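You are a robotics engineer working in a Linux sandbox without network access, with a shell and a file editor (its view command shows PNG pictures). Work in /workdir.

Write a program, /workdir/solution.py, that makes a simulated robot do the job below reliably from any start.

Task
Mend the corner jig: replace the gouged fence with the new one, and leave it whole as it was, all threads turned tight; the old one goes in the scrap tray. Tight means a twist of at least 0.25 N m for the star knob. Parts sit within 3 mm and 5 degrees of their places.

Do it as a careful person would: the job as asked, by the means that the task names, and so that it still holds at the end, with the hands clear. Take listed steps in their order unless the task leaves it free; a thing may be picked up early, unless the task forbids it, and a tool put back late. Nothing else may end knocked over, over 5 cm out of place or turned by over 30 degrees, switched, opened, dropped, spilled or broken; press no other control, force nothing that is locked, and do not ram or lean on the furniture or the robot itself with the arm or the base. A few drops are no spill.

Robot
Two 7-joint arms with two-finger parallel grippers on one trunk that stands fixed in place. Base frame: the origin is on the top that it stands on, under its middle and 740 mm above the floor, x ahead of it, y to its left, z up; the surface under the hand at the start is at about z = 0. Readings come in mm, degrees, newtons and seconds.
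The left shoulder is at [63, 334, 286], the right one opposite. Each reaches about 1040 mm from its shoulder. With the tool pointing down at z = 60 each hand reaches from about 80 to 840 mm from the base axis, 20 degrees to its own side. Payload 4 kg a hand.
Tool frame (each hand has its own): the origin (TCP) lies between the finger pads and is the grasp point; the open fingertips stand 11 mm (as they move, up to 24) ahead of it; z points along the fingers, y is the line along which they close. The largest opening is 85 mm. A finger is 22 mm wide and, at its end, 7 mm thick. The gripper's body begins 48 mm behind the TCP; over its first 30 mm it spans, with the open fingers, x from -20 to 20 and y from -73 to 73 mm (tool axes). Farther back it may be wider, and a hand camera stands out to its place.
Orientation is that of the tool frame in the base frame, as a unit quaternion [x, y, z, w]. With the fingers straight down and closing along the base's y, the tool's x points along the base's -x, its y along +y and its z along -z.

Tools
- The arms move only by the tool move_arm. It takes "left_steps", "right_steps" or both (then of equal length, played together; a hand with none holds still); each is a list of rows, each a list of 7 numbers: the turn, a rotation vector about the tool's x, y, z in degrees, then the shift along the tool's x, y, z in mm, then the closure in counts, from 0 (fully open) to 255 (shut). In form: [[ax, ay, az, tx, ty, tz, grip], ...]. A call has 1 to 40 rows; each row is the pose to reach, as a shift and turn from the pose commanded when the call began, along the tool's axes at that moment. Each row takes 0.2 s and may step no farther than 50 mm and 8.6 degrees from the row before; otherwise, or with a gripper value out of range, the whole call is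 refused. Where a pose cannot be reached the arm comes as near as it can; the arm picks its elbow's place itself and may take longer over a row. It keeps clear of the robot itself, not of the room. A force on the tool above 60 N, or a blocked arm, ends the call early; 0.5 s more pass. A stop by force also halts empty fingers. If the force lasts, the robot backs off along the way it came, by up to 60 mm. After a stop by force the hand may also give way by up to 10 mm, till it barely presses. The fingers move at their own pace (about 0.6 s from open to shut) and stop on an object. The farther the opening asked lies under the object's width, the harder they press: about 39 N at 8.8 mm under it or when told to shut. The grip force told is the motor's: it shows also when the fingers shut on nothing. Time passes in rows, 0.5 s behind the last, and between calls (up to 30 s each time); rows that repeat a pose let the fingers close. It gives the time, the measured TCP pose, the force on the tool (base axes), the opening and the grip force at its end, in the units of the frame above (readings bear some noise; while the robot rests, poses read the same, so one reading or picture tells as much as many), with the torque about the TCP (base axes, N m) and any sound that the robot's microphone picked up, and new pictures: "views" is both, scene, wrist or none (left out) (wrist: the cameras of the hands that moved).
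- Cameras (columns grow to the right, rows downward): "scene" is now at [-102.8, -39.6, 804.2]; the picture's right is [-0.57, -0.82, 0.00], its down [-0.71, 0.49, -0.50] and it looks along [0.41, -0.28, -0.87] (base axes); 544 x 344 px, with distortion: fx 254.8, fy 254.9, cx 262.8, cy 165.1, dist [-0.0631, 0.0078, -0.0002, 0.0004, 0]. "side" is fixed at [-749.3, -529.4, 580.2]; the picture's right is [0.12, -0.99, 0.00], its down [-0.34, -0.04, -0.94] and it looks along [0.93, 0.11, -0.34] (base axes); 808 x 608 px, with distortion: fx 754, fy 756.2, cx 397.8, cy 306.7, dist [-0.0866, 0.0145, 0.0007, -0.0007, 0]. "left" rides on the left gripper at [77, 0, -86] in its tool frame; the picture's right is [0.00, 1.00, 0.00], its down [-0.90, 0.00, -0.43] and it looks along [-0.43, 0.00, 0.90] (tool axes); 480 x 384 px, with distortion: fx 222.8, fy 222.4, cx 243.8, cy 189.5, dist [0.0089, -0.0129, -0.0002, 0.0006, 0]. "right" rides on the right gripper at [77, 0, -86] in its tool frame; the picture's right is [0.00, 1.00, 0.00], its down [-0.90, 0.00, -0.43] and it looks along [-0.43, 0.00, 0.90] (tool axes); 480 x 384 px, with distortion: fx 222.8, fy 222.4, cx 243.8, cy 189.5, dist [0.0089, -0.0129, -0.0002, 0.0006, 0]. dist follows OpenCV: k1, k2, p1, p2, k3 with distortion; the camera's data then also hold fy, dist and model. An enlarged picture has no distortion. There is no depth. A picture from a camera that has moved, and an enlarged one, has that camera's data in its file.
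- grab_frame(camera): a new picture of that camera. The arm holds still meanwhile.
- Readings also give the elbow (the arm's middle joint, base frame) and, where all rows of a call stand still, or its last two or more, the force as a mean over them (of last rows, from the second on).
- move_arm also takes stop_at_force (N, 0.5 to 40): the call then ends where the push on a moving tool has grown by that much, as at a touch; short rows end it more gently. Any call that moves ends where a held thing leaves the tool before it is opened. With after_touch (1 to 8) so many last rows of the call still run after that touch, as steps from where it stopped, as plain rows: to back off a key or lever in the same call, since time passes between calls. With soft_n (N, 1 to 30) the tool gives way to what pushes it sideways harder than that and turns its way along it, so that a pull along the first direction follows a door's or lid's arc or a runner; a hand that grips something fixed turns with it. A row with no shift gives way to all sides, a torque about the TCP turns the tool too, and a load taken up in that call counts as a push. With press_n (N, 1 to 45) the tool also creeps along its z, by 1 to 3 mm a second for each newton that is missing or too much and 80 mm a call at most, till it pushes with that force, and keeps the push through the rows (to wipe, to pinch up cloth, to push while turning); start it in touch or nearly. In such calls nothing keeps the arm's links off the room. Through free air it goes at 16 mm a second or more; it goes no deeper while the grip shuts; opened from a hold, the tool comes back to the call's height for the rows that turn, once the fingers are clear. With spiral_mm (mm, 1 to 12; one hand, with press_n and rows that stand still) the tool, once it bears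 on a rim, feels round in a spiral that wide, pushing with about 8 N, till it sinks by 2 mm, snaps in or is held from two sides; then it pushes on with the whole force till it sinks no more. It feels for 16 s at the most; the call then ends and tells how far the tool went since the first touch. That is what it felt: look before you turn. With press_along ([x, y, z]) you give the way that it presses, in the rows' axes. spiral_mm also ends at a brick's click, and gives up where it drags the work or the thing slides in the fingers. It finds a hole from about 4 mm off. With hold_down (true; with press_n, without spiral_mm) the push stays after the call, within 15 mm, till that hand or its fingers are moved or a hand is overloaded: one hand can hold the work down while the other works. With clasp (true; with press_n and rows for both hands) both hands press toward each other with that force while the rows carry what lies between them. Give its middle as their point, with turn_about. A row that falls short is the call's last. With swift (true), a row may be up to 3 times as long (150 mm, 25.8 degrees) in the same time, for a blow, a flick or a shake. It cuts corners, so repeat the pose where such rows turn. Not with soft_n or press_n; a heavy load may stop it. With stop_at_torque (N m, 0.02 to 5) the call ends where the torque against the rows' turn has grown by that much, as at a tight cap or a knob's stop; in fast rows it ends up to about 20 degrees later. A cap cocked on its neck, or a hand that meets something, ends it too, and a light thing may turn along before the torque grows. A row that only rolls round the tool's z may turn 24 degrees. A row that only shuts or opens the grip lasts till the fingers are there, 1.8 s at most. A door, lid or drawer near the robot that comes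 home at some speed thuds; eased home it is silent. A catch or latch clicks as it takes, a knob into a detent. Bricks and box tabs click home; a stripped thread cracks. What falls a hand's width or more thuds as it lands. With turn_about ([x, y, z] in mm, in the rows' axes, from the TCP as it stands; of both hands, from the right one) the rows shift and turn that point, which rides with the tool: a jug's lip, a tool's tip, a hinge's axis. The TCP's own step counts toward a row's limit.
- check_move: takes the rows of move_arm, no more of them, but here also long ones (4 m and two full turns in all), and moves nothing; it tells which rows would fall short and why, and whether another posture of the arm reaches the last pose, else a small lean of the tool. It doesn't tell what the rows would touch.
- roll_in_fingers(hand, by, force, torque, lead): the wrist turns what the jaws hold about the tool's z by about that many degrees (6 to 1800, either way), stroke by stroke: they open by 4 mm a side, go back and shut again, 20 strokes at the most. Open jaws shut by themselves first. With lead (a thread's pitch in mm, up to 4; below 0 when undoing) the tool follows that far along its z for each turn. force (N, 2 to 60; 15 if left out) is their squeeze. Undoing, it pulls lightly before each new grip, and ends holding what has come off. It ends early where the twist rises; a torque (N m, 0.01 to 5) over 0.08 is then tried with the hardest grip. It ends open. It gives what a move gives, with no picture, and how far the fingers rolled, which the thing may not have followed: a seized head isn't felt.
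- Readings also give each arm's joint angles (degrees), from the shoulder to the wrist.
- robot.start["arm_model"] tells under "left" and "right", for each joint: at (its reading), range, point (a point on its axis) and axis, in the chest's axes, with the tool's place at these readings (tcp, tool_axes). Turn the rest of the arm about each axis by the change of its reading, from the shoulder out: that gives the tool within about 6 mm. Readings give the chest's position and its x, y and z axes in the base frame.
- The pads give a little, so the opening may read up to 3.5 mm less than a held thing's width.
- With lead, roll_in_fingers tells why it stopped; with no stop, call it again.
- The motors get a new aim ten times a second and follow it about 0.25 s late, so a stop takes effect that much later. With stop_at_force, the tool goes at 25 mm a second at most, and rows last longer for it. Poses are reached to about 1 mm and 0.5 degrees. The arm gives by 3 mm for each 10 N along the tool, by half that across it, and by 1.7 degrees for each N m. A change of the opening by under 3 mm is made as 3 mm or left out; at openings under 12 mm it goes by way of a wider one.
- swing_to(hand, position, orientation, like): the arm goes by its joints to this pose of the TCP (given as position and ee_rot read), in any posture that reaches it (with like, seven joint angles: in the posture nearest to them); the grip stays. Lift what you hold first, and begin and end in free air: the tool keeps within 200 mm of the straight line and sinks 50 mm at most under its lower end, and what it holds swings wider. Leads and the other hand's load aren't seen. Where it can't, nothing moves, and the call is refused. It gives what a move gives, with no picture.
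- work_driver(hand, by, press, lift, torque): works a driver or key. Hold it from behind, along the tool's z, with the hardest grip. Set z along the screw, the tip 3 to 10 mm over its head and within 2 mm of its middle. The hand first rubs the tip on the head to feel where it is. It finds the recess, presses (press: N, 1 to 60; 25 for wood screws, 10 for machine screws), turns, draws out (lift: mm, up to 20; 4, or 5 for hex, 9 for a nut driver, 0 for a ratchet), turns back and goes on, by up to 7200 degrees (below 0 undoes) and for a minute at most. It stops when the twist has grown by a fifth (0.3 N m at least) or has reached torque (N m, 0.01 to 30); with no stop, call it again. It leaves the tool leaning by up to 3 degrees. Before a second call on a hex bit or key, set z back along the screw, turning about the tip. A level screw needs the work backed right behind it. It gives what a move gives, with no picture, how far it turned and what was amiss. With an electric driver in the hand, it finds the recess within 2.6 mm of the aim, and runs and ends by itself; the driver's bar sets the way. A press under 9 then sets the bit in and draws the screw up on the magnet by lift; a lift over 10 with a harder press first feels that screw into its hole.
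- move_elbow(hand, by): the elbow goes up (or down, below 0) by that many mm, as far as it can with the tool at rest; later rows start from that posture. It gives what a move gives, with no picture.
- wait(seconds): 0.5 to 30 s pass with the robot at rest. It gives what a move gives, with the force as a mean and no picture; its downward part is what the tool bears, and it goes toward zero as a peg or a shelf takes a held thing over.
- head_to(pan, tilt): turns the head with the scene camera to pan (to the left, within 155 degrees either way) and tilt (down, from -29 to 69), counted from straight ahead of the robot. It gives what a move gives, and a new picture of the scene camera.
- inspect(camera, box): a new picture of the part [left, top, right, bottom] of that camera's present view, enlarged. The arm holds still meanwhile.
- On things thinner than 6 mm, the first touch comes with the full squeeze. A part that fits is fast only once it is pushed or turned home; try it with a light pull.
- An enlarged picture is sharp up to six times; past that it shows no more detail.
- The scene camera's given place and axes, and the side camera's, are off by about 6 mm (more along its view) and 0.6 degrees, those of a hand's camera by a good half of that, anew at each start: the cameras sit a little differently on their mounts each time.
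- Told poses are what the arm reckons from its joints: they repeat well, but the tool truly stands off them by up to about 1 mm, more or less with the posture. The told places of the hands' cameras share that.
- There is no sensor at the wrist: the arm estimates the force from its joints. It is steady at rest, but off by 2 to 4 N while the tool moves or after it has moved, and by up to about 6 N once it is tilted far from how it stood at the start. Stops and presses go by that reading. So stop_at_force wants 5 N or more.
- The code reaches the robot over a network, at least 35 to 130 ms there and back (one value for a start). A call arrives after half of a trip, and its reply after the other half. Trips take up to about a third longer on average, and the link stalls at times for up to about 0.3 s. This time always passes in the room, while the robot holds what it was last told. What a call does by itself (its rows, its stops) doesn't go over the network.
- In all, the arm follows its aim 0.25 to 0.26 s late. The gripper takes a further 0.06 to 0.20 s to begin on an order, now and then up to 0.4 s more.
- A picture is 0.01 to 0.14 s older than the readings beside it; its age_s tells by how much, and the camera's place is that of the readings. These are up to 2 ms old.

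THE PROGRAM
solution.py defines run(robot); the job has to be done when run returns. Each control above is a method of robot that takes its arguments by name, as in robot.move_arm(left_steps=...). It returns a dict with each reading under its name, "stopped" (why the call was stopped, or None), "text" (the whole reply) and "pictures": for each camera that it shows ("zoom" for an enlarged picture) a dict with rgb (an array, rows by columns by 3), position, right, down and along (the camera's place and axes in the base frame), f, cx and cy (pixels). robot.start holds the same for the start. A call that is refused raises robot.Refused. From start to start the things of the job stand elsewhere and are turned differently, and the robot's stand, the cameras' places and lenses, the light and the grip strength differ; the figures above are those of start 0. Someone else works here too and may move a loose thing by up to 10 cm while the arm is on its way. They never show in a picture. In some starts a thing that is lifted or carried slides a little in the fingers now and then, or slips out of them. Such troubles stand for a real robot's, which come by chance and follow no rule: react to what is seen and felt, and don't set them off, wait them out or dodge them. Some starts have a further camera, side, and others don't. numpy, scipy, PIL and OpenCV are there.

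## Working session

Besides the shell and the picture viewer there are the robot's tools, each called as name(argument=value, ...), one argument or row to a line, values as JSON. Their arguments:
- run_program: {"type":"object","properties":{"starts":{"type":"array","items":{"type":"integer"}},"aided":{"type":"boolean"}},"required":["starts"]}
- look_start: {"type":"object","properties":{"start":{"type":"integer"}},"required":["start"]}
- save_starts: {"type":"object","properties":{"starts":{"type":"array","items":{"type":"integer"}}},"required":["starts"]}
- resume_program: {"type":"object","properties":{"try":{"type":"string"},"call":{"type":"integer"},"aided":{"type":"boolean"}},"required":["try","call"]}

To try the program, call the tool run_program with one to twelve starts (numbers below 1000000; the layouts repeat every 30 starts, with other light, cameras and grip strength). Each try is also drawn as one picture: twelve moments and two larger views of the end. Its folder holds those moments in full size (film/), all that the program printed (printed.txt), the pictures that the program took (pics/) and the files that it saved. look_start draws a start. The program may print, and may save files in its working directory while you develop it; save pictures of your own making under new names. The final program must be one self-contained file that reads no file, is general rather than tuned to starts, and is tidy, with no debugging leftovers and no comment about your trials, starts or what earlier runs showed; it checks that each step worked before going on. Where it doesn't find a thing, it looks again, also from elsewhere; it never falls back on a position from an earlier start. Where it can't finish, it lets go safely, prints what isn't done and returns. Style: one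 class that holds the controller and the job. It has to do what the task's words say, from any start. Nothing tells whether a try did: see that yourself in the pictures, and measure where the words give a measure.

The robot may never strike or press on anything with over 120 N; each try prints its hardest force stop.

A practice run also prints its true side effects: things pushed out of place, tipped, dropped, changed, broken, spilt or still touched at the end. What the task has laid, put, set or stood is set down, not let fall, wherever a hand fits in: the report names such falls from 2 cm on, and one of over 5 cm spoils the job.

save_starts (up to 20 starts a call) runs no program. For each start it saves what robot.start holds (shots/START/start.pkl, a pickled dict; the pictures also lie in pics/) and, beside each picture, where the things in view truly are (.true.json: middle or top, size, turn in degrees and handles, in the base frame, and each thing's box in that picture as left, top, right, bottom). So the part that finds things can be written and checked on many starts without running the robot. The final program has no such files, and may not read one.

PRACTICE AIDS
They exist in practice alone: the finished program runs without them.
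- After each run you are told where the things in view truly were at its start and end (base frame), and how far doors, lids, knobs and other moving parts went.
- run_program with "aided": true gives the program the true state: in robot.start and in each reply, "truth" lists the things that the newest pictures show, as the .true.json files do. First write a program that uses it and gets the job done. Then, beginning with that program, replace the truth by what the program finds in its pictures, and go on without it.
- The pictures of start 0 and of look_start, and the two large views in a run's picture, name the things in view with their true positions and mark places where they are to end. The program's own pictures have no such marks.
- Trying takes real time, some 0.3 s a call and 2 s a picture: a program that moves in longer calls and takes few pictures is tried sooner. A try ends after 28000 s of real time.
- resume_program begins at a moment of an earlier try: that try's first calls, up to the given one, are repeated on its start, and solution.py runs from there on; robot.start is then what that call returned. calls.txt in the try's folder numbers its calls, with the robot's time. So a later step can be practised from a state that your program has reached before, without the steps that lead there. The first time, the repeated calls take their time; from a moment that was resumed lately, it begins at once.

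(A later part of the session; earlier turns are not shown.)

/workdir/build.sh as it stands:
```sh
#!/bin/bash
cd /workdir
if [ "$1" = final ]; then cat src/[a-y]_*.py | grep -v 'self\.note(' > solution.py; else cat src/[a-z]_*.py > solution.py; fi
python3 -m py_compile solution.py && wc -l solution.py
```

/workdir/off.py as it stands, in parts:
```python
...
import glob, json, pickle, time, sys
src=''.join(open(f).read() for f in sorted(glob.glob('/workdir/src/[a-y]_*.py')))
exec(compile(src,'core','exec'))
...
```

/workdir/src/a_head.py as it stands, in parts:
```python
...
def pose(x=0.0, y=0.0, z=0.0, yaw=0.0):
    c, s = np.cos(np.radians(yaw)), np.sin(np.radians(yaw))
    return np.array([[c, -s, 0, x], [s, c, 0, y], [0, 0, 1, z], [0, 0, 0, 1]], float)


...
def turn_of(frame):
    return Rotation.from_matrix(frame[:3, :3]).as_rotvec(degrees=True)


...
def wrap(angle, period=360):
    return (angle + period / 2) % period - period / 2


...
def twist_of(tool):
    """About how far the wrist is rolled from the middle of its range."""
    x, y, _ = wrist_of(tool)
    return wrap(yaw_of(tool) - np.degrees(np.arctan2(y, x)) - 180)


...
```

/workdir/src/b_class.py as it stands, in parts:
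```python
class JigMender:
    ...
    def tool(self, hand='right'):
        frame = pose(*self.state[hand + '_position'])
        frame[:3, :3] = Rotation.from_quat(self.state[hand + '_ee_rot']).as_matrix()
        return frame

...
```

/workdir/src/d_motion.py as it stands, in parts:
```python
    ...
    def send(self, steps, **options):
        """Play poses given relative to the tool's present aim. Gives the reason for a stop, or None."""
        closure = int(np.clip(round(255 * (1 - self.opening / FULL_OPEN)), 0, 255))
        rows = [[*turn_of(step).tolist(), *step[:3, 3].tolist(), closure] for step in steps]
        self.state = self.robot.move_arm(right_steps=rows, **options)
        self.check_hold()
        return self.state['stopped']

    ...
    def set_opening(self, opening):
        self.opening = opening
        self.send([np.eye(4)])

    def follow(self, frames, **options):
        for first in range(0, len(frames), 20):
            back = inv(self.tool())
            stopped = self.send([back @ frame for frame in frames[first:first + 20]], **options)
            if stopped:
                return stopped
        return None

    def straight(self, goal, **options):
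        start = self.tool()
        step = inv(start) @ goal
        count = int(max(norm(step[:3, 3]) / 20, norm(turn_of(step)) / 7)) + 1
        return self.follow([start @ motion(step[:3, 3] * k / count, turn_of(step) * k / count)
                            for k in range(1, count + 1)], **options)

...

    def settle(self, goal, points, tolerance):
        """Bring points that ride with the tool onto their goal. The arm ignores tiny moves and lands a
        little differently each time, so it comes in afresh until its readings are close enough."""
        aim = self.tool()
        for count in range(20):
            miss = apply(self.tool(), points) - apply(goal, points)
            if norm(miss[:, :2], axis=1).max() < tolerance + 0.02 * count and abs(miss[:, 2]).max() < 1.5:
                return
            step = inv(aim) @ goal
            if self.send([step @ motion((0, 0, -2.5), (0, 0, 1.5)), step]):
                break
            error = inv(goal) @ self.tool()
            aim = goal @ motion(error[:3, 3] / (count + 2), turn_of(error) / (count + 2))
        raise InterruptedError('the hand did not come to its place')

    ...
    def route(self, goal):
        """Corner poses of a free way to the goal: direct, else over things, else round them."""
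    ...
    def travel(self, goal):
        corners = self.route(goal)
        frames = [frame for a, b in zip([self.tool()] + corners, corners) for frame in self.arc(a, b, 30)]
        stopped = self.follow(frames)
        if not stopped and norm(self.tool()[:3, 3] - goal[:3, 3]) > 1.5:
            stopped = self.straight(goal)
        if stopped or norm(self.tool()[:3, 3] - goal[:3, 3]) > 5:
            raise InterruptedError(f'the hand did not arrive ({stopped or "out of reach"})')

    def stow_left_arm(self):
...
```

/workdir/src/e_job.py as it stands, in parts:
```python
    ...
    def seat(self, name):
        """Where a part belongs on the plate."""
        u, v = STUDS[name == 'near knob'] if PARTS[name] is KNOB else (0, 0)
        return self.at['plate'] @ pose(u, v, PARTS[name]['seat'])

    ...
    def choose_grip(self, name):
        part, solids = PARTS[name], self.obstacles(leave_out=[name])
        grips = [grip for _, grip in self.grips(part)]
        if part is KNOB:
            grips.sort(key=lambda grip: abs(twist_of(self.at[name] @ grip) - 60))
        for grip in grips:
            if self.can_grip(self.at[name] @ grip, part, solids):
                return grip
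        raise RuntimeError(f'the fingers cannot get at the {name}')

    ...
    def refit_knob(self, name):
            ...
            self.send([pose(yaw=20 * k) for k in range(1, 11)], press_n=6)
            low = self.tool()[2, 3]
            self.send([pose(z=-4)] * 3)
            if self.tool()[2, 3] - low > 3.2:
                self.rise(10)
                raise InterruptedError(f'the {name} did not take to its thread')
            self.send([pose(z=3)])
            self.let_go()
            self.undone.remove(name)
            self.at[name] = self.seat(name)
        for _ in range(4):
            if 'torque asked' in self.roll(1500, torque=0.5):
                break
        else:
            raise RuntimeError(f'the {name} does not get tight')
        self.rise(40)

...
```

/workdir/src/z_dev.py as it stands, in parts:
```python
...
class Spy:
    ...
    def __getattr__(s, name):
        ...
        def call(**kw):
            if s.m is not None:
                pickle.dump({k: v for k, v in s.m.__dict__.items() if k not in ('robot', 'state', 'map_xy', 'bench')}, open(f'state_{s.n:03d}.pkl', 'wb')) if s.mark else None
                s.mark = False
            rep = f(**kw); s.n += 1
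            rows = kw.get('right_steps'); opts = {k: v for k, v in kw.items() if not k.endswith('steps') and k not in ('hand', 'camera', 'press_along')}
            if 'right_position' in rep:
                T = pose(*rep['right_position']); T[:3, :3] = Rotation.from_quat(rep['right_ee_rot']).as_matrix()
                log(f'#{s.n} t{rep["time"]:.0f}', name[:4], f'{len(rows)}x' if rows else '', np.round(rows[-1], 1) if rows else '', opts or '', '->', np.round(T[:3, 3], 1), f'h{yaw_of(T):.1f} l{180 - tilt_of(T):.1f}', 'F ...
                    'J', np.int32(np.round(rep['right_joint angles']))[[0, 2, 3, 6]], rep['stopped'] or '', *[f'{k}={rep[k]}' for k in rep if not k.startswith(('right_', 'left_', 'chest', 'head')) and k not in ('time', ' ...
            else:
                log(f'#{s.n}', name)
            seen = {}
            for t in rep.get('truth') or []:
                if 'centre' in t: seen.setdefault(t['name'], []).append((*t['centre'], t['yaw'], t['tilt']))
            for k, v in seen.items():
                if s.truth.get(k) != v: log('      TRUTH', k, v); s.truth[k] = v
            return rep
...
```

```bash
cd /workdir && python3 - <<'E'
def sub(f,*pairs):
    s=open('/workdir/src/'+f).read()
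    for a,b in zip(pairs[::2],pairs[1::2]):
        assert s.count(a)==1,(f,a,s.count(a))
        s=s.replace(a,b)
    open('/workdir/src/'+f,'w').write(s)
open('/workdir/ed.py','w').write('''def sub(f,*pairs):
    s=open('/workdir/src/'+f).read()
    for a,b in zip(pairs[::2],pairs[1::2]):
        assert s.count(a)==1,(f,a,s.count(a))
        s=s.replace(a,b)
    open('/workdir/src/'+f,'w').write(s)
''')
sub('d_motion.py',
"""            back = inv(self.tool())
            stopped = self.send([back @ frame for frame in frames[first:first + 20]], **options)
            if stopped:
                return stopped
        return None
""","""            back, batch = inv(self.tool()), frames[first:first + 20]
            stopped = self.send([back @ frame for frame in batch], **options)
            miss = inv(batch[-1]) @ self.tool()
            if stopped or norm(miss[:3, 3]) > 8 or norm(turn_of(miss)) > 1.5:
                return stopped or 'out of reach'
        return None
""",
"""    def settle(self""","""    def twist(self):
        joint = self.state['right_joint angles'][6]
        return joint + wrap(twist_of(self.tool()) - joint)

    def turn_hand(self, by):
        count = int(abs(by) / 20) + 1
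        return self.send([pose(yaw=-by * k / count) for k in range(1, count + 1)])

    def settle(self""",
"""        corners = self.route(goal)
""","""        if abs(self.twist()) > 165:
            self.turn_hand(np.clip(self.twist(), -150, 150) - self.twist())
        corners = self.route(goal)
""",
"""        if not stopped and norm(self.tool()[:3, 3] - goal[:3, 3]) > 1.5:
            stopped = self.straight(goal)
        if stopped or norm(self.tool()[:3, 3] - goal[:3, 3]) > 5:
            raise InterruptedError(f'the hand did not arrive ({stopped or "out of reach"})')
""","""        if stopped:
            raise InterruptedError(f'the hand did not arrive ({stopped})')
""")
sub('e_job.py',"abs(twist_of(self.at[name] @ grip) - 60)","abs(twist_of(self.at[name] @ grip) - 10)",
"""            self.undone.remove(name)
            self.at[name] = self.seat(name)
""","""            self.undone.remove(name)
            self.at[name] = self.seat(name)
            self.set_opening(55)
            self.turn_hand(180)
""")
sub('z_dev.py',"('right_', 'left_', 'chest', 'head')","('right_', 'left_', 'chest', 'head', 'right joints', 'left joints')","rep['stopped'] or ''","(rep['stopped'] or '')[:70]")
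E
./build.sh
```

```text
1052 solution.py
```

run_program(
  starts=[5,1],
  aided=true,
)

```text
start 5: the program ran to its end; ended at 958 s after 187 calls; force stops 0; side effects: none; picture: runs/012_start5/film.png
truly, at the start (base frame, mm): new fence middle [230.0, -112.0, 9.0], turned -102.0 degrees; clamp bar middle [391.0, -402.0, 40.0], turned -45.0 degrees; star knob middle [469.0, -414.0, 59.0], turned -45.0 degrees; star knob middle [313.0, -383.0, 59.0], turned -45.0 degrees; gouged fence middle [393.0, -417.0, 26.0], turned -45.0 degrees; scrap tray top [609.0, -608.0, 4.0], turned -45.0 degrees; jig plate middle [397.0, -424.0, 26.0], turned -45.0 degrees; jig leaflet middle [611.0, -296.0, 133.0], turned -42.0 degrees; scrap tray middle [609.0, -608.0, 18.0], turned -45.0 degrees
truly, at the end (base frame, mm): new fence middle [392.0, -417.0, 26.0], turned -45.0 degrees; clamp bar middle [390.0, -402.0, 40.0], turned -45.0 degrees; star knob middle [468.0, -414.0, 59.0], turned 136.0 degrees; star knob middle [312.0, -383.0, 59.0], turned -165.0 degrees; gouged fence middle [606.0, -616.0, 13.0], turned -45.0 degrees; scrap tray top [609.0, -608.0, 4.0], turned -45.0 degrees; jig plate middle [396.0, -423.0, 26.0], turned -45.0 degrees; jig leaflet middle [611.0, -296.0, 133.0], turned -42.0 degrees; scrap tray middle [609.0, -608.0, 18.0], turned -45.0 degrees
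The jig is mended.

start 1: the program ran to its end; ended at 486 s after 76 calls; force stops 0; side effects: none; picture: runs/012_start1/film.png
truly, at the start (base frame, mm): new fence middle [138.0, -199.0, 9.0], turned -60.0 degrees; clamp bar middle [356.0, -367.0, 40.0], turned -45.0 degrees; star knob middle [434.0, -379.0, 59.0], turned -45.0 degrees; star knob middle [278.0, -347.0, 59.0], turned -45.0 degrees; gouged fence middle [358.0, -381.0, 26.0], turned -45.0 degrees; scrap tray top [573.0, -572.0, 4.0], turned -45.0 degrees; jig leaflet middle [450.0, -163.0, 133.0], turned -43.0 degrees; jig plate middle [361.0, -388.0, 26.0], turned -45.0 degrees; scrap tray middle [573.0, -572.0, 18.0], turned -45.0 degrees
truly, at the end (base frame, mm): new fence middle [138.0, -199.0, 9.0], turned -60.0 degrees; clamp bar middle [355.0, -368.0, 40.0], turned -44.0 degrees; star knob middle [391.0, -501.0, 31.0], turned 135.0 degrees; star knob middle [436.0, -454.0, 31.0], turned -165.0 degrees; gouged fence middle [357.0, -382.0, 26.0], turned -44.0 degrees; scrap tray top [573.0, -572.0, 4.0], turned -45.0 degrees; jig leaflet middle [450.0, -163.0, 133.0], turned -43.0 degrees; jig plate middle [361.0, -389.0, 26.0], turned -44.0 degrees
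the clamp bar slipped out of the fingers; trying again
the clamp bar was not where it had been; trying again
Stopped: the fingers cannot get at the clamp bar. Not done: take off the clamp bar, scrap the gouged fence, fit the new fence, put back the clamp bar, tighten the near knob, tighten the far knob.
```

```bash
cd /workdir && sed -n '/take off the near knob/,$p' runs/012_start5/log.txt | cut -c1-215 | grep -v grab_frame
```

```text
===== take off the near knob
#42 t252 move 1x [0. 0. 0. 0. 0. 0. 0.]  -> [ 423.7 -535.7   91. ] h15.1 l0.4 F [-0.5, -1.4, 0.1] w 85.1 J [  9  60 111 -90] 
#43 t257 move 20x [  -0.1    0.5 -138.4  107.6  140.2  -38.7    0. ]  -> [ 283.3 -428.4  129.6] h153.4 l0.4 F [-0.1, -3.1, 0.5] w 85.1 J [  5  33 138   9] 
#44 t259 move 6x [  0.2  -0.3 -41.6 -52.3  -3.1 -12.7   0. ]  -> [ 237.7 -402.   142.4] h-164.9 l0.2 F [0.9, -2.3, -0.7] w 85.1 J [  4  28 144  38] 
   confirm near knob centre [ 312.47 -382.88   59.02] [-45.02   0.  ] share 0.79 
#46 t261 move 4x [-0.1  0.1  0.1 77.2  1.  30.2 91. ]  -> [ 312.7 -383.   110.9] h-165.2 l0.4 F [-0.1, -0.8, 1.4] w 55.1 J [ 10  26 137  41] 
#47 t262 move 1x [ 0.  0.  0.  0.  0.  0. 91.]  -> [ 312.6 -383.1  111. ] h-165.2 l0.2 F [-0.6, -0.9, 1.3] w 55.1 J [ 10  26 137  41] 
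#48 t264 move 2x [ 0.2  0.  -0.2 -0.1 -0.4 29.  91. ] {'stop_at_force': 10} -> [ 312.3 -383.2   82.6] h-165.2 l0.2 F [0.5, -1.8, 1.7] w 55.1 J [  5  22 139  46] 
#49 t265 move 2x [ 0.2  0.  -0.2  0.2 -0.3  0.6 91. ]  -> [ 312.8 -382.9   81.8] h-164.6 l0.5 F [0.5, -1.6, 0.7] w 55.1 J [  4  20 139  48] 
#50 t335 roll   {'by': -1500, 'lead': -1.0, 'force': 30} -> [ 312.5 -382.5   84.4] h45.9 l0.8 F [0.7, -0.5, -0.5] w 51.5 J [-60 -70 137 171]  fingers rolled=-751.0 strokes=6
      TRUTH star knob [(425.0, -536.0, 31.0, 135.0, 0), (313.0, -383.0, 61.0, -14.0, 0)]
      TRUTH gouged fence [(393.0, -417.0, 26.0, -45.0, 0)]
#51 t407 roll   {'by': -1500, 'lead': -1.0, 'force': 30} -> [ 312.5 -382.4   86.8] h46.5 l0.7 F [0.1, -1.1, 0.0] w 51.5 J [-63 -73 137 173]  fingers rolled=-720.0 strokes=5
      TRUTH star knob [(425.0, -536.0, 31.0, 135.0, 0), (313.0, -383.0, 64.0, -13.0, 0)]
      TRUTH jig plate [(396.0, -424.0, 26.0, -45.0, 0)]
#52 t461 roll   {'by': -1500, 'lead': -1.0, 'force': 30} -> [ 312.7 -383.8   94.3] h66.4 l0.5 F [0.8, -0.9, -0.9] w 34.6 J [-64 -98 136 175] it has come off its thread and is still held fingers rolled=-560.0 strokes
      TRUTH star knob [(425.0, -537.0, 31.0, 136.0, 0), (313.0, -384.0, 72.0, -173.0, 1)]
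#53 t462 move 1x [ -0.    0.   -0.   -0.1   0.1 -12.  255. ]  -> [ 312.2 -383.8  106.9] h66.4 l0.5 F [0.1, -0.8, -1.5] w 34.6 J [ -64 -102  135  175] 
      TRUTH star knob [(425.0, -537.0, 31.0, 136.0, 0), (313.0, -384.0, 84.0, -173.0, 1)]
#54 t464 move 6x [  0.   0. 109.   0.   0.   0. 255.]  -> [ 312.3 -383.5  106.4] h-42.6 l0.3 F [-0.6, -0.8, -0.3] w 34.6 J [-46 -41 135 122] 
      TRUTH star knob [(425.0, -537.0, 31.0, 136.0, 0), (313.0, -384.0, 84.0, 78.0, 1)]
#55 t468 move 20x [  -0.5   -0.3  131.6 -100.3   22.1   -0.5  255. ]  -> [ 402.  -434.5  106.3] h-174.0 l0.1 F [-1.1, -0.7, 0.1] w 34.6 J [-19  -3 120  22] 
      TRUTH star knob [(425.0, -537.0, 31.0, 136.0, 0), (402.0, -435.0, 84.0, -54.0, 1)]
#56 t473 move 18x [ -0.1   0.1 111.   61.7  63.3  32.2 255. ]  -> [ 469.2 -491.5   74.3] h74.9 l0.3 F [1.6, -0.2, 0.4] w 34.6 J [ -4  26 107 -62] 
      TRUTH star knob [(425.0, -537.0, 31.0, 136.0, 0), (470.0, -492.0, 52.0, -165.0, 1)]
#57 t474 move 1x [ -0.3   0.   -0.1  -0.7  -0.6   0.  255. ]  -> [ 470.  -490.6   74.6] h75.0 l0.2 F [0.2, -0.3, 0.1] w 34.6 J [ -4  26 106 -62] 
      TRUTH star knob [(425.0, -537.0, 31.0, 136.0, 0), (470.0, -491.0, 52.0, -165.0, 1)]
#58 t475 move 2x [  0.2   0.1   0.1   0.5  -0.1  26.6 255. ] {'stop_at_force': 7} -> [ 469.4 -491.5   53.4] h74.9 l0.2 F [-0.1, 0.3, 1.0] w 34.6 J [ -5  25 107 -60] stopped in row 2 (right hand): the force on the to
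      TRUTH star knob [(425.0, -537.0, 31.0, 136.0, 0), (470.0, -492.0, 31.0, -165.0, 1)]
#59 t477 move 1x [  0.   0.   0.   0.   0.   0. 109.]  -> [ 470.2 -491.6   53.3] h74.9 l0.2 F [0.2, -0.7, 1.0] w 48.5 J [ -5  25 107 -60] 
      TRUTH star knob [(425.0, -537.0, 31.0, 136.0, 0), (471.0, -492.0, 31.0, -165.0, 0)]
#60 t478 move 2x [ -0.    0.    0.   -0.1   0.1 -35.  109. ]  -> [ 470.5 -491.2   88.4] h75.0 l0.1 F [1.1, -0.9, 1.4] w 48.5 J [ -3  27 106 -62] 
===== take off the clamp bar
#61 t479 move 1x [0. 0. 0. 0. 0. 0. 0.]  -> [ 470.3 -491.3   88. ] h75.0 l0.2 F [1.4, -0.9, 0.3] w 85.1 J [ -3  27 106 -62] 
#62 t481 move 9x [   0.1    0.2  -59.9 -116.3   95.1  -32.9    0. ]  -> [ 408.  -354.   121.5] h135.0 l0.4 F [-0.2, -2.6, 0.5] w 85.1 J [  6  13 121 -34] 
   confirm clamp bar centre [ 389.95 -402.34   40.1 ] [-44.8    0.01] share 0.92 
#64 t483 move 2x [  0.1  -0.4  -0.2   0.    0.5  29.9 123. ]  -> [ 408.2 -354.2   91.3] h135.2 l0.3 F [1.4, -1.6, -0.2] w 44.6 J [  4  11 122 -31] 
#65 t484 move 1x [  0.   0.   0.   0.   0.   0. 123.]  -> [ 408.2 -354.3   91.7] h135.2 l0.4 F [1.4, -1.6, -0.2] w 44.6 J [  4  11 122 -31] 
#66 t486 move 2x [ -0.2   0.4  -0.    0.1   0.6  30.1 123. ] {'stop_at_force': 10} -> [ 407.8 -355.1   60.9] h135.2 l0.3 F [-0.5, 0.1, 1.2] w 43.9 J [  4  10 124 -30] 
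#67 t487 move 2x [  0.3   0.1  -0.   -0.4  -0.4  -0.7 123. ]  -> [ 408.5 -354.4   61.9] h135.0 l0.4 F [-0.3, -0.3, 0.9] w 43.9 J [  4  10 124 -30] 
#68 t488 move 2x [  0.   -0.2  -0.1  -0.2   0.3   0.2 123. ]  -> [ 407.7 -354.    61.7] h135.2 l0.4 F [-0.3, 0.6, 1.8] w 44.6 J [  3  10 124 -30] 
#69 t490 move 1x [  0.   0.   0.   0.   0.   0. 255.]  -> [ 407.6 -354.3   61.3] h135.3 l0.4 F [-0.5, -1.9, 0.0] w 24.1 J [  3  10 124 -30] 
      TRUTH clamp bar [(391.0, -403.0, 40.0, -45.0, 0)]
#70 t492 move 2x [  0.   -0.    0.    0.1  -0.1 -28.9 255. ] {'stop_at_force': 20} -> [ 407.2 -354.4   90.3] h135.3 l0.4 F [-0.3, -1.8, -2.2] w 24.1 J [  5  12 123 -31] 
      TRUTH clamp bar [(390.0, -403.0, 69.0, -45.0, 0)]
#71 t497 move 20x [   0.6   -0.5 -131.    39.3  205.1   -0.7  255. ]  -> [ 290.5 -527.6   90.9] h-93.7 l0.7 F [2.2, -1.1, -2.3] w 24.1 J [-61 -26 129 105] 
      TRUTH clamp bar [(338.0, -510.0, 69.0, 86.0, 0)]
#72 t499 move 4x [ -0.3  -0.2 -13.9 -13.5 -15.4  44.8 255. ]  -> [ 274.4 -539.7   45.6] h-79.9 l0.3 F [0.6, -0.2, -1.3] w 24.1 J [-61 -22 132 112] 
      TRUTH clamp bar [(317.0, -511.0, 24.0, 100.0, 0)]
   grip clamp bar centre [ 316.34 -511.03   24.37] [100.06   0.11] share 0.98 [-0.14 -0.2  -0.21  0.08  0.25]
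#74 t500 move 1x [  0.   -0.1   0.1   0.5  -0.3   0.  255. ]  -> [ 274.3 -539.6   46.2] h-80.0 l0.3 F [0.5, -1.0, -1.2] w 24.1 J [-61 -22 132 112] 
      TRUTH clamp bar [(317.0, -511.0, 25.0, 100.0, 0)]
#75 t502 move 2x [  0.   -0.1  -0.1   0.3  -0.1  25.9 255. ] {'stop_at_force': 7} -> [ 273.8 -539.4   26.2] h-80.0 l0.1 F [0.5, 1.4, 2.2] w 24.1 J [-58 -18 133 109] stopped in row 2 (right hand): the force on the to
      TRUTH clamp bar [(316.0, -511.0, 5.0, 100.0, 0)]
#76 t503 move 1x [  0.   0.   0.   0.   0.   0. 141.]  -> [ 273.7 -539.5   26.1] h-80.0 l0.1 F [-0.9, 0.0, -0.1] w 38.3 J [-58 -18 133 109] 
#77 t504 move 2x [ -0.    0.   -0.    0.1  -0.  -35.  141. ]  -> [ 273.5 -539.2   61.5] h-80.0 l0.2 F [0.6, -1.1, -1.1] w 38.3 J [-64 -26 132 114] 
===== scrap the gouged fence
#78 t505 move 1x [0. 0. 0. 0. 0. 0. 0.]  -> [ 273.5 -539.2   61.1] h-80.0 l0.1 F [0.8, -1.4, -1.5] w 85.1 J [-64 -26 132 114] 
#79 t510 move 20x [ -0.1   0.1 137.9 140.1 155.1 -41.8   0. ]  -> [ 402.  -373.8  102.5] h142.2 l0.0 F [-0.1, -1.9, 1.7] w 85.1 J [  2  12 122 -22] 
#80 t511 move 1x [  0.   -0.    7.   -3.4 -10.3  -2.5   0. ]  -> [ 405.6 -363.7  105.1] h135.3 l0.1 F [0.6, -2.1, 0.9] w 85.1 J [  5  14 122 -29] 
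   confirm old fence centre [ 391.98 -416.89   25.98] [-44.72   0.01] share 0.90 
#82 t512 move 2x [ 0.   0.1  0.1  0.3 -0.2 30.1 76. ]  -> [ 405.3 -364.3   74.1] h135.4 l0.2 F [-0.6, 0.1, 0.0] w 60.4 J [  3  12 124 -27] 
#83 t513 move 1x [ 0.  0.  0.  0.  0.  0. 76.]  -> [ 405.4 -364.3   74.7] h135.4 l0.1 F [-0.6, 0.0, 0.1] w 60.4 J [  3  12 124 -27] 
#84 t515 move 2x [ 0.   0.1  0.2  0.  -0.7 29.7 76. ] {'stop_at_force': 10} -> [ 406.3 -363.3   44.5] h134.8 l0.3 F [0.2, -1.6, 1.9] w 60.4 J [  2  10 125 -26] 
#85 t516 move 2x [ 0.  -0.3 -0.5  0.   0.6 -0.5 76. ]  -> [ 406.3 -364.2   45. ] h135.3 l0.1 F [0.7, 0.3, 0.6] w 60.4 J [  2  10 125 -25] 
#86 t518 move 1x [  0.   0.   0.   0.   0.   0. 255.]  -> [ 406.1 -364.1   45.4] h135.3 l0.1 F [-1.9, -1.5, 0.5] w 39.9 J [  2  10 125 -25] 
      TRUTH gouged fence [(392.0, -417.0, 26.0, -45.0, 0)]
#87 t520 move 3x [ -0.   -0.   -0.   -0.1   0.  -47.  255. ] {'stop_at_force': 20} -> [ 405.9 -363.6   92.4] h135.3 l0.1 F [-0.6, -0.6, -3.5] w 39.9 J [  4  13 123 -28] 
      TRUTH gouged fence [(392.0, -416.0, 73.0, -45.0, 0)]
#88 t524 move 14x [ -0.1  -0.1   0.5 292.1  -7.8  14.1 255. ]  -> [ 620.1 -563.2   78.4] h135.1 l0.3 F [-0.1, 0.2, -0.4] w 39.9 J [-16  13  68 -15] 
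      TRUTH gouged fence [(606.0, -616.0, 59.0, -45.0, 0)]
      TRUTH gouged fence [(605.0, -616.0, 59.0, -45.0, 0)]
   grip old fence centre [ 604.56 -615.47   59.58] [-45.26   0.56] share 0.58 [-1.49  0.29  0.14  0.34  0.26]
#90 t525 move 1x [  0.1  -0.5  -0.1   0.6   0.4   0.  255. ]  -> [ 620.2 -563.9   78.3] h135.1 l0.6 F [0.2, 0.4, -2.1] w 39.9 J [-17  13  66 -15] 
      TRUTH gouged fence [(605.0, -617.0, 59.0, -45.0, 1)]
#91 t528 move 3x [  0.2   0.3  -0.1   0.5  -0.2  51.5 255. ] {'stop_at_force': 7} -> [ 620.5 -563.1   32. ] h135.1 l0.1 F [0.7, -3.0, 0.7] w 39.9 J [-17  12  69 -14] stopped in row 3 (right hand): the force on the t
      TRUTH gouged fence [(606.0, -616.0, 13.0, -45.0, 0)]
#92 t529 move 1x [ 0.  0.  0.  0.  0.  0. 94.]  -> [ 620.5 -563.    32. ] h135.1 l0.1 F [-0.1, -1.6, 1.0] w 53.1 J [-17  12  69 -14] 
#93 t530 move 2x [ -0.   -0.    0.   -0.1   0.  -35.   94. ]  -> [ 620.3 -563.2   67.3] h135.1 l0.1 F [0.0, -0.6, 0.3] w 53.1 J [-17  13  68 -15] 
===== fit the new fence
#94 t532 move 1x [0. 0. 0. 0. 0. 0. 0.]  -> [ 620.4 -563.3   67. ] h135.1 l0.1 F [0.1, -0.9, 0.5] w 85.1 J [-17  13  68 -15] 
#95 t537 move 20x [   0.1    0.    44.1 -437.2   -4.7  -42.     0. ]  -> [ 312.9 -252.9  111.4] h91.3 l0.5 F [0.1, -1.4, -1.3] w 85.1 J [ 38  26 136 -89] 
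#96 t539 move 8x [  -0.2    0.4   13.4 -158.5   25.5   24.1    0. ]  -> [284.2 -94.6  87.7] h77.8 l0.5 F [0.3, -0.5, 1.4] w 85.1 J [  65   25  127 -128] 
   confirm new fence centre [ 229.26 -112.18    9.23] [-101.94    0.02] share 1.00 
#98 t540 move 2x [ 0.2 -0.4 -0.2  0.8  2.5 29.5 76. ]  -> [282.1 -94.8  58.6] h77.8 l0.1 F [0.1, -0.1, 1.1] w 60.4 J [  62   21  129 -124] 
#99 t541 move 1x [ 0.  0.  0.  0.  0.  0. 76.]  -> [282.1 -94.8  58.7] h77.8 l0.3 F [0.2, 0.0, 0.3] w 60.4 J [  62   21  129 -124] 
#100 t543 move 2x [ 0.1  0.2 -0.2  0.6  0.5 30.5 76. ] {'stop_at_force': 10} -> [281.7 -95.2  28.1] h78.2 l0.1 F [-0.7, -0.4, 0.4] w 60.4 J [  58   16  130 -120] 
#101 t545 move 1x [  0.   0.   0.   0.   0.   0. 255.]  -> [281.7 -95.1  28.3] h78.2 l0.3 F [-0.6, -1.6, 4.1] w 39.9 J [  58   16  130 -120] 
#102 t547 move 2x [ -0.    0.    0.   -0.1   0.  -25.  255. ] {'stop_at_force': 20} -> [281.3 -95.3  53.3] h78.2 l0.2 F [0.5, -0.8, -2.1] w 39.9 J [  62   20  130 -123] 
      TRUTH new fence [(230.0, -112.0, 34.0, -102.0, 0)]
#103 t551 move 17x [  -0.3   -0.   -57.1  236.9 -176.6  -41.5  255. ]  -> [ 405.9 -363.1   94.8] h135.1 l0.6 F [-0.2, -1.9, -0.9] w 39.9 J [  7  16 122 -28] 
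      TRUTH new fence [(392.0, -416.0, 76.0, -45.0, 1)]
      TRUTH new fence [(392.0, -416.0, 76.0, -45.0, 0)]
   grip new fence centre [ 391.1  -416.03   75.69] [-45.07   0.69] share 0.94 [-0.66  0.22  0.71  0.15  0.72]
   miss [-0.44  0.06 10.82 -0.26  0.96 10.12] plate [ 395.15 -423.69    0.    -44.74    0.  ]
#105 t552 move 1x [  0.4  -0.6  -0.3   0.7   0.3  10.1 255. ]  -> [ 406.3 -364.1   84.6] h135.6 l0.8 F [-0.1, -0.6, -1.9] w 39.9 J [  4  14 123 -24] 
      TRUTH new fence [(393.0, -417.0, 65.0, -44.0, 1)]
#106 t553 move 2x [ -0.5   0.    0.2  -0.3  -0.   -0.1 255. ]  -> [ 406.  -363.4   85.3] h135.2 l0.6 F [0.0, 0.5, -0.9] w 39.9 J [  5  15 123 -26] 
      TRUTH new fence [(392.0, -417.0, 66.0, -45.0, 0)]
#107 t554 move 2x [ -0.   -0.1  -0.1   0.2   0.1   0.3 255. ]  -> [ 406.4 -363.    84.5] h135.7 l0.6 F [-0.7, 0.2, -1.9] w 39.9 J [  6  15 123 -26] 
      TRUTH new fence [(393.0, -417.0, 65.0, -44.0, 0)]
#108 t555 move 2x [  0.1  -0.1   0.1   0.1   0.3  -0.1 255. ]  -> [ 406.6 -363.5   84.7] h135.6 l1.0 F [0.5, -0.5, -2.2] w 39.9 J [  5  15 122 -26] 
      TRUTH new fence [(393.0, -417.0, 65.0, -44.0, 1)]
#109 t556 move 2x [  0.1   0.1   0.   -0.    0.1  -0.  255. ]  -> [ 405.9 -364.    84.8] h135.5 l0.9 F [-0.3, -1.2, -0.7] w 39.9 J [  5  15 122 -25] 
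      TRUTH new fence [(392.0, -417.0, 65.0, -45.0, 1)]
   grip new fence centre [ 391.23 -416.53   64.73] [-44.67   0.4 ] share 1.00 [-0.86  0.2   0.83  0.14  0.6 ]
   miss [-0.4   0.18 -0.54 -0.45 -0.07  0.22] plate [ 395.16 -423.59    0.    -44.76    0.  ]
#111 t563 move 25x [  0.   0.   0.   0.   0.   0. 255.] {'press_n': 8} -> [ 406.4 -363.9   45.4] h135.5 l0.8 F [-1.7, -1.5, 6.3] w 39.9 J [  3  12 124 -23] 
      TRUTH new fence [(393.0, -417.0, 26.0, -45.0, 0)]
#112 t565 move 1x [ 0.  0.  0.  0.  0.  0. 94.]  -> [ 406.3 -363.9   45.3] h135.5 l0.8 F [-0.5, -1.4, 1.1] w 53.1 J [  3  12 124 -23] 
#113 t566 move 2x [ -0.    0.   -0.   -0.5   0.1 -35.   94. ]  -> [ 406.5 -364.2   77.8] h135.5 l0.7 F [-1.4, -0.1, -1.8] w 53.1 J [  5  14 123 -25] 
   confirm new fence centre [ 392.22 -416.6    25.68] [-44.67   0.42] share 0.96 
===== put back the clamp bar
#115 t568 move 1x [0. 0. 0. 0. 0. 0. 0.]  -> [ 406.2 -364.1   77.3] h135.4 l0.8 F [-1.5, -0.1, -1.9] w 85.1 J [  5  14 123 -25] 
#116 t572 move 20x [  -0.9    0.8 -137.6   30.7  208.3   -8.4    0. ]  -> [ 281.9 -534.3   86.1] h-87.0 l0.3 F [-0.9, 0.8, 0.4] w 85.1 J [-64 -27 130 112] 
#117 t573 move 1x [-0.1 -0.1 -6.9 -4.8 -8.5 -0.3  0. ]  -> [ 273.7 -539.2   86.6] h-79.8 l0.6 F [0.8, -0.4, 1.0] w 85.1 J [-68 -29 131 119] 
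   confirm clamp bar centre [ 315.7  -510.59    5.17] [100.01   0.2 ] share 0.99 
#119 t574 move 2x [  0.4   0.2   0.2  -0.1  -0.5  30.1 123. ]  -> [ 273.5 -539.    55.8] h-80.0 l0.2 F [-0.3, -0.4, 0.5] w 44.6 J [-63 -24 132 114] 
#120 t575 move 1x [  0.   0.   0.   0.   0.   0. 123.]  -> [ 273.6 -539.2   56.3] h-80.0 l0.2 F [-0.2, -0.4, 0.5] w 44.6 J [-63 -24 132 114] 
#121 t577 move 2x [  0.   -0.   -0.   -0.3  -0.2  29.8 123. ] {'stop_at_force': 10} -> [ 272.9 -539.9   25.7] h-80.0 l0.2 F [0.2, -0.1, -0.7] w 44.6 J [-58 -17 134 110] 
#122 t578 move 2x [  0.   -0.   -0.    0.4   0.7  -0.8 123. ]  -> [ 274.1 -539.4   27.3] h-80.2 l0.1 F [-0.3, -0.7, 0.9] w 44.6 J [-57 -17 134 110] 
#123 t579 move 1x [  0.   0.   0.   0.   0.   0. 255.]  -> [ 274.1 -539.4   27.4] h-80.2 l0.1 F [-1.7, -0.8, 0.5] w 24.1 J [-57 -16 134 110] 
      TRUTH clamp bar [(317.0, -511.0, 5.0, 100.0, 0)]
#124 t581 move 2x [ -0.  -0.   0.  -0.  -0. -25. 255.] {'stop_at_force': 20} -> [ 274.3 -539.3   53. ] h-80.2 l0.3 F [-1.1, -1.3, -2.4] w 24.1 J [-61 -22 132 113] 
      TRUTH clamp bar [(317.0, -511.0, 31.0, 100.0, 0)]
#125 t586 move 20x [  0.5   0.4 124.1 128.  146.1 -41.2 255. ]  -> [ 395.6 -387.8   93.4] h155.9 l0.6 F [0.4, -2.1, -1.1] w 24.1 J [ -7   5 124  -9] 
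      TRUTH clamp bar [(396.0, -439.0, 71.0, -24.0, 1)]
#126 t587 move 4x [ -0.2   0.2  20.8  -2.7 -35.2   0.3 255. ]  -> [ 408.2 -354.3   93.3] h135.2 l0.3 F [-1.3, -2.0, -2.4] w 24.1 J [  4  11 122 -31] 
      TRUTH clamp bar [(391.0, -402.0, 71.0, -45.0, 0)]
   grip clamp bar centre [ 389.58 -402.06   70.79] [-44.81   0.14] share 0.99 [-0.52  0.47  1.06  0.04  0.3 ]
   miss [-0.27  0.07  9.62 -0.24  0.23  9.97] plate [ 395.22 -423.75    0.    -44.75    0.  ]
#128 t589 move 1x [  0.1   0.1  -0.1   0.2   0.    9.7 255. ]  -> [ 407.8 -355.8   84. ] h135.2 l0.3 F [-1.2, -0.9, -1.0] w 24.1 J [  3  11 123 -30] 
      TRUTH clamp bar [(391.0, -404.0, 62.0, -45.0, 0)]
#129 t590 move 2x [  0.1   0.1  -0.1  -0.6  -1.3   0.4 255. ]  -> [ 408.9 -353.9   83.4] h134.8 l0.4 F [-0.3, -0.6, -1.0] w 24.1 J [  4  10 123 -31] 
      TRUTH clamp bar [(391.0, -402.0, 61.0, -45.0, 0)]
#130 t591 move 2x [  0.    0.1  -0.2  -0.    0.4  -0.1 255. ]  -> [ 408.1 -354.2   82.8] h135.3 l0.5 F [-1.0, 0.0, -1.5] w 24.1 J [  3  10 123 -30] 
      TRUTH clamp bar [(391.0, -402.0, 60.0, -45.0, 0)]
      TRUTH clamp bar [(391.0, -402.0, 61.0, -45.0, 0)]
   grip clamp bar centre [ 390.56 -401.76   60.42] [-44.64   0.18] share 0.93 [-0.03 -0.27  0.72 -0.03  0.31]
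   miss [ 0.63  0.63 -0.55  0.57  0.33 -0.59] plate [ 395.36 -423.77    0.    -44.75    0.  ]
#132 t592 move 1x [ -0.2   0.1   0.1  -0.    0.6  -0.4 255. ]  -> [ 408.2 -354.3   83.9] h135.3 l0.1 F [1.2, 0.4, -2.6] w 24.1 J [  4  11 123 -31] 
      TRUTH clamp bar [(391.0, -402.0, 62.0, -45.0, 0)]
#133 t594 move 2x [  0.2   0.1   0.1  -0.2   0.6   0.7 255. ]  -> [ 407.4 -354.2   82.6] h135.1 l0.2 F [0.6, -0.6, -1.3] w 24.1 J [  4  11 123 -31] 
      TRUTH clamp bar [(390.0, -402.0, 61.0, -45.0, 0)]
#134 t595 move 2x [  0.1  -0.   -0.1   0.2   0.1  -0.3 255. ]  -> [ 407.8 -354.4   82.7] h135.2 l0.4 F [0.0, -1.5, -1.0] w 24.1 J [  4  11 123 -31] 
      TRUTH clamp bar [(390.0, -402.0, 61.0, -45.0, 1)]
      TRUTH clamp bar [(390.0, -402.0, 61.0, -45.0, 0)]
   grip clamp bar centre [ 389.6  -402.45   60.33] [-44.82   0.15] share 0.97 [-0.04  0.47  0.75  0.05  0.27]
   miss [-0.36 -0.32 -0.55 -0.33 -0.17 -0.78] plate [ 395.35 -423.73    0.    -44.77    0.  ]
#136 t601 move 25x [  0.   0.   0.   0.   0.   0. 255.] {'press_n': 8} -> [ 407.5 -354.5   62.3] h135.2 l0.3 F [-1.5, -2.0, 4.6] w 24.1 J [  3  10 124 -30] 
      TRUTH clamp bar [(390.0, -403.0, 40.0, -45.0, 0)]
#137 t603 move 1x [  0.   0.   0.   0.   0.   0. 141.]  -> [ 407.6 -354.5   62.2] h135.2 l0.3 F [-0.5, -1.9, 1.4] w 38.3 J [  3  10 124 -30] 
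#138 t604 move 2x [  0.    0.   -0.    0.1  -0.2 -35.  141. ]  -> [ 407.1 -355.    94.4] h135.2 l0.3 F [0.5, -0.6, -1.0] w 38.3 J [  4  11 123 -31] 
   confirm clamp bar centre [ 389.19 -402.22   39.96] [-44.83   0.15] share 0.96 
===== tighten the near knob
#140 t606 move 1x [0. 0. 0. 0. 0. 0. 0.]  -> [ 407.3 -355.1   93.8] h135.2 l0.3 F [-0.1, -0.2, -1.4] w 85.1 J [  4  11 123 -31] 
#141 t608 move 4x [ -0.3  -0.1   0.   62.4  52.8 -19.7   0. ]  -> [ 414.3 -437.1  114.1] h135.2 l0.4 F [0.4, 0.4, 0.9] w 85.1 J [ -8  12 118 -19] 
   confirm near knob centre [ 470.   -491.84   30.24] [75.09  0.23] share 0.88 
#143 t610 move 4x [-0.4 -0.3  0.1 78.1 -0.1 31.  91. ]  -> [ 469.8 -491.7   81.9] h135.2 l0.7 F [0.4, 0.1, 0.8] w 55.1 J [-14  11 105 -14] 
#144 t611 move 1x [ 0.  0.  0.  0.  0.  0. 91.]  -> [ 469.8 -491.5   82.3] h135.2 l0.4 F [-1.0, 0.6, 1.2] w 55.1 J [-14  11 105 -14] 
#145 t613 move 2x [-0.1  0.2  0.1  0.7  0.2 29.1 91. ] {'stop_at_force': 10} -> [ 469.8 -491.3   53.1] h134.7 l0.4 F [0.0, -1.5, 1.0] w 55.1 J [-14  11 107 -14] 
#146 t614 move 2x [ 0.4  0.  -0.4  0.6  0.3 -0.1 91. ]  -> [ 469.6 -492.7   53.5] h135.1 l0.3 F [-0.6, -0.9, 1.0] w 55.1 J [-15  10 107 -13] 
#147 t615 move 2x [-0.   0.  -0.  -0.1 -0.4  0.1 91. ]  -> [ 470.8 -492.9   53.6] h135.1 l0.3 F [-0.5, 0.4, -0.1] w 55.1 J [-15  10 107 -13] 
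#148 t616 move 2x [-0.  -0.  -0.  -0.4 -0.1  0.1 91. ]  -> [ 470.2 -491.7   53. ] h135.2 l0.3 F [-0.5, -0.4, -0.6] w 55.1 J [-15  10 107 -13] 
#149 t618 move 1x [  0.   0.   0.   0.   0.   0. 255.]  -> [ 470.7 -491.9   53.6] h135.2 l0.3 F [-1.2, -0.3, 0.3] w 34.3 J [-15  10 107 -13] 
      TRUTH star knob [(425.0, -537.0, 31.0, 136.0, 0), (471.0, -493.0, 31.0, -165.0, 0)]
#150 t619 move 2x [ -0.   -0.    0.   -0.1  -0.1 -25.  255. ] {'stop_at_force': 20} -> [ 470.2 -491.6   77.9] h135.2 l0.3 F [0.6, -1.7, -2.5] w 34.3 J [-14  11 106 -14] 
      TRUTH star knob [(425.0, -537.0, 31.0, 136.0, 0), (471.0, -493.0, 55.0, -165.0, 0)]
#151 t624 move 20x [  -0.3   -0.1 -130.  -189.3   34.7  -23.6  255. ]  -> [ 311.9 -383.1  102.4] h-94.5 l0.1 F [0.1, -0.9, 0.5] w 34.3 J [-33 -26 136  80] 
      TRUTH star knob [(425.0, -537.0, 31.0, 136.0, 0), (312.0, -383.0, 79.0, -35.0, 0)]
#152 t625 move 1x [ -0.1   0.1   0.3   0.   -0.5   0.4 255. ]  -> [ 311.4 -382.8  102.1] h-95.1 l0.2 F [-0.9, -0.1, 1.0] w 34.3 J [-33 -26 137  79] 
#153 t626 move 1x [  0.2   0.2  -0.4  -0.2   0.   10.1 255. ]  -> [ 310.2 -383.    91.7] h-94.5 l0.2 F [0.2, 0.2, 0.1] w 34.3 J [-32 -24 138  78] 
      TRUTH star knob [(425.0, -537.0, 31.0, 136.0, 0), (311.0, -383.0, 69.0, -35.0, 0)]
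#155 t627 move 2x [  0.    0.2   0.3   0.1   1.2  -0.3 255. ]  -> [ 312.3 -383.3   91.7] h-94.9 l0.3 F [0.5, 0.0, -0.1] w 34.3 J [-32 -24 137  78] 
      TRUTH star knob [(425.0, -537.0, 31.0, 136.0, 0), (313.0, -383.0, 69.0, -35.0, 0)]
#156 t628 move 2x [ -0.   -0.1  -0.1   0.1  -0.5  -0.1 255. ]  -> [ 311.4 -382.9   91.8] h-94.9 l0.3 F [1.4, -0.6, 0.9] w 34.3 J [-32 -24 137  78] 
      TRUTH star knob [(425.0, -537.0, 31.0, 136.0, 0), (312.0, -382.0, 69.0, -35.0, 0)]
#157 t630 move 8x [  0.   0.   0.   0.   0.   0. 255.] {'press_n': 6} -> [ 311.7 -383.2   88.6] h-94.9 l0.3 F [-0.4, -0.4, 7.4] w 34.3 J [-32 -24 137  77] 
      TRUTH clamp bar [(390.0, -402.0, 40.0, -45.0, 0)]
      TRUTH star knob [(425.0, -536.0, 31.0, 135.0, 0), (312.0, -383.0, 65.0, -35.0, 0)]
#158 t636 move 10x [  -0.   -0. -160.    0.    0.    0.  255.] {'press_n': 6} -> [ 312.  -382.3   87.8] h65.3 l0.1 F [0.3, 3.1, 8.6] w 34.3 J [ 16  34 139 -74] 
      TRUTH star knob [(425.0, -536.0, 31.0, 135.0, 0), (312.0, -383.0, 65.0, 125.0, 0)]
#159 t637 move 3x [  0.   0.   0.   0.   0.  -4. 255.]  -> [ 312.  -382.3   87.8] h65.3 l0.1 F [2.3, 2.6, -4.5] w 34.3 J [ 16  34 139 -74] 
#160 t638 move 1x [  0.   0.   0.   0.   0.   3. 255.]  -> [ 312.  -382.3   87.8] h65.3 l0.1 F [0.7, 2.9, 5.5] w 34.3 J [ 16  34 139 -74] 
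#161 t640 move 1x [ 0.  0.  0.  0.  0.  0. 91.]  -> [ 312.  -382.3   87.7] h65.3 l0.2 F [0.0, -0.4, 1.8] w 54.5 J [ 16  34 139 -74] 
#162 t642 move 10x [  -0.   -0. -180.    0.    0.    0.   91.]  -> [ 311.9 -382.9   86.5] h-114.7 l0.2 F [0.2, -0.5, 0.8] w 54.5 J [-61 -70 137  14] 
#163 t710 roll   {'by': 1500, 'lead': 1.0, 'force': 30, 'torque': 0.5} -> [ 312.1 -382.6   83.6] h-65.1 l0.5 F [1.3, -0.4, -0.5] w 51.5 J [  40   73  140 -170]  fingers rolled=1030.0 strokes=6
      TRUTH star knob [(425.0, -536.0, 31.0, 135.0, 0), (312.0, -383.0, 61.0, 175.0, 0)]
#164 t780 roll   {'by': 1500, 'lead': 1.0, 'force': 30, 'torque': 0.5} -> [ 311.6 -382.4   80.7] h16.3 l0.2 F [0.2, -0.8, -0.3] w 51.5 J [  31   57  140 -101] the twist at the wrist rose to the torque asked for fing
      TRUTH star knob [(425.0, -536.0, 31.0, 135.0, 0), (312.0, -383.0, 59.0, -165.0, 0)]
      TRUTH jig plate [(396.0, -423.0, 26.0, -45.0, 0)]
#165 t781 move 2x [  0.   -0.   -0.    0.2   0.  -40.  101. ]  -> [ 311.2 -382.4  121.1] h16.3 l0.2 F [1.3, -1.1, -1.2] w 51.5 J [  42   68  137 -113] 
===== tighten the far knob
#166 t783 move 1x [0. 0. 0. 0. 0. 0. 0.]  -> [ 311.2 -382.4  121. ] h16.3 l0.3 F [1.4, -1.2, -1.3] w 85.1 J [  42   68  137 -113] 
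#167 t787 move 18x [   0.2   -0.2 -119.   -27.2 -111.8    4.5    0. ]  -> [ 368.7 -481.8  116.4] h135.1 l0.2 F [0.5, -0.2, 0.6] w 85.1 J [ -5  28 122  -1] 
   confirm far knob centre [ 423.92 -535.65   33.14] [15.44  0.36] share 0.90 
#169 t789 move 4x [ 0.4 -0.1 -0.4 77.2 -0.8 30.2 91. ]  -> [ 424.2 -536.    85.3] h135.6 l0.5 F [0.8, -0.5, -0.6] w 55.1 J [-13  24 110   5] 
#170 t790 move 1x [ 0.  0.  0.  0.  0.  0. 91.]  -> [ 424.2 -536.    86.1] h135.6 l0.5 F [0.0, -0.3, 0.3] w 55.1 J [-13  24 110   5] 
#171 t792 move 2x [-0.1 -0.   0.1 -0.3  0.3 30.  91. ] {'stop_at_force': 10} -> [ 423.8 -535.5   56.3] h135.5 l0.4 F [-0.3, -0.6, 2.1] w 55.1 J [-15  22 112   7] 
#172 t794 move 1x [  0.   0.   0.   0.   0.   0. 255.]  -> [ 423.8 -535.6   56.3] h135.6 l0.5 F [-0.4, -1.5, 2.0] w 34.3 J [-15  22 112   7] 
      TRUTH star knob [(424.0, -536.0, 31.0, 136.0, 0), (312.0, -383.0, 59.0, -165.0, 0)]
#173 t795 move 2x [ -0.    0.   -0.   -0.1  -0.2 -25.  255. ] {'stop_at_force': 20} -> [ 423.7 -535.8   81.1] h135.6 l0.5 F [0.4, 0.7, -2.0] w 34.3 J [-14  24 110   5] 
      TRUTH star knob [(424.0, -537.0, 56.0, 136.0, 0), (312.0, -383.0, 59.0, -165.0, 0)]
#174 t800 move 20x [  -0.4   -0.4 -129.7  -53.7 -117.9  -19.9  255. ]  -> [ 467.7 -414.4  102. ] h-94.9 l0.3 F [-0.7, -1.4, -1.4] w 34.3 J [-19 -10 109  89] 
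      TRUTH star knob [(468.0, -414.0, 76.0, -95.0, 1), (312.0, -383.0, 59.0, -165.0, 0)]
#175 t801 move 1x [  0.1   0.2  -0.2   0.3   0.1  -0.  255. ]  -> [ 468.6 -413.7  102.3] h-94.7 l0.3 F [0.4, -1.1, 0.4] w 34.3 J [-19 -10 108  89] 
      TRUTH star knob [(469.0, -414.0, 77.0, -95.0, 0), (312.0, -383.0, 59.0, -165.0, 0)]
#176 t802 move 1x [ -0.3   0.    0.   -0.5  -0.7  10.3 255. ]  -> [ 467.9 -414.3   91.4] h-94.8 l0.3 F [0.7, -1.2, 1.9] w 34.3 J [-19 -10 110  89] 
      TRUTH new fence [(392.0, -417.0, 26.0, -45.0, 0)]
      TRUTH star knob [(468.0, -414.0, 65.0, -95.0, 0), (312.0, -383.0, 59.0, -165.0, 0)]
#178 t804 move 8x [  0.   0.   0.   0.   0.   0. 255.] {'press_n': 6} -> [ 467.9 -414.3   91.4] h-94.8 l0.3 F [-0.4, -0.8, 5.7] w 34.3 J [-19 -10 110  89] 
#179 t810 move 10x [  -0.   -0. -160.    0.    0.    0.  255.] {'press_n': 6} -> [ 468.1 -413.    90.7] h65.3 l0.1 F [0.0, 0.8, 5.7] w 34.3 J [ 18  44 111 -69] 
      TRUTH star knob [(468.0, -414.0, 65.0, 65.0, 0), (312.0, -383.0, 59.0, -165.0, 0)]
#180 t811 move 3x [  0.   0.   0.   0.   0.  -4. 255.]  -> [ 468.1 -413.    90.8] h65.2 l0.1 F [2.6, 0.6, -3.0] w 34.3 J [ 18  44 111 -69] 
#181 t812 move 1x [  0.   0.   0.   0.   0.   3. 255.]  -> [ 468.1 -413.1   90.8] h65.2 l0.1 F [1.7, 1.4, 1.7] w 34.3 J [ 18  44 111 -69] 
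#182 t813 move 1x [ 0.  0.  0.  0.  0.  0. 91.]  -> [ 467.5 -414.2   88.6] h65.2 l0.1 F [1.0, -1.1, 2.1] w 54.5 J [ 18  43 111 -69] 
#183 t816 move 10x [  -0.   -0. -180.    0.    0.    0.   91.]  -> [ 467.5 -414.7   89. ] h-114.9 l0.3 F [1.4, -0.8, -0.6] w 54.5 J [-48 -56 109  32] 
#184 t885 roll   {'by': 1500, 'lead': 1.0, 'force': 30, 'torque': 0.5} -> [ 468.5 -414.1   86.3] h-44.8 l0.2 F [0.4, -1.0, 0.6] w 51.5 J [  26   59  111 -167]  fingers rolled=1010.0 strokes=6
      TRUTH star knob [(468.0, -414.0, 61.0, 135.0, 0), (312.0, -383.0, 59.0, -165.0, 0)]
      TRUTH jig plate [(396.0, -424.0, 26.0, -45.0, 0)]
#185 t955 roll   {'by': 1500, 'lead': 1.0, 'force': 30, 'torque': 0.5} -> [ 468.2 -413.5   84. ] h17.0 l0.5 F [0.3, -0.6, -0.3] w 51.5 J [  19   45  112 -115] the twist at the wrist rose to the torque asked for fing
      TRUTH star knob [(468.0, -414.0, 59.0, 136.0, 0), (312.0, -383.0, 59.0, -165.0, 0)]
      TRUTH jig plate [(396.0, -423.0, 26.0, -45.0, 0)]
#186 t956 move 3x [ -0.   -0.   -0.   -0.3   0.  -40.  101. ]  -> [ 468.1 -413.4  124.4] h17.0 l0.5 F [1.7, -1.8, 0.0] w 51.5 J [  22   49  109 -119] 
!!!!! The jig is mended.
#187 t957 move 3x [ -0.   -0.   -0.   -0.5   0.  -60.  101. ]  -> [ 467.8 -413.5  184.6] h17.0 l0.5 F [0.8, -1.8, -0.1] w 51.5 J [  25   54  105 -124] 
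mount [-0.78  2.93  2.45] [0.29 0.4  0.06]
```

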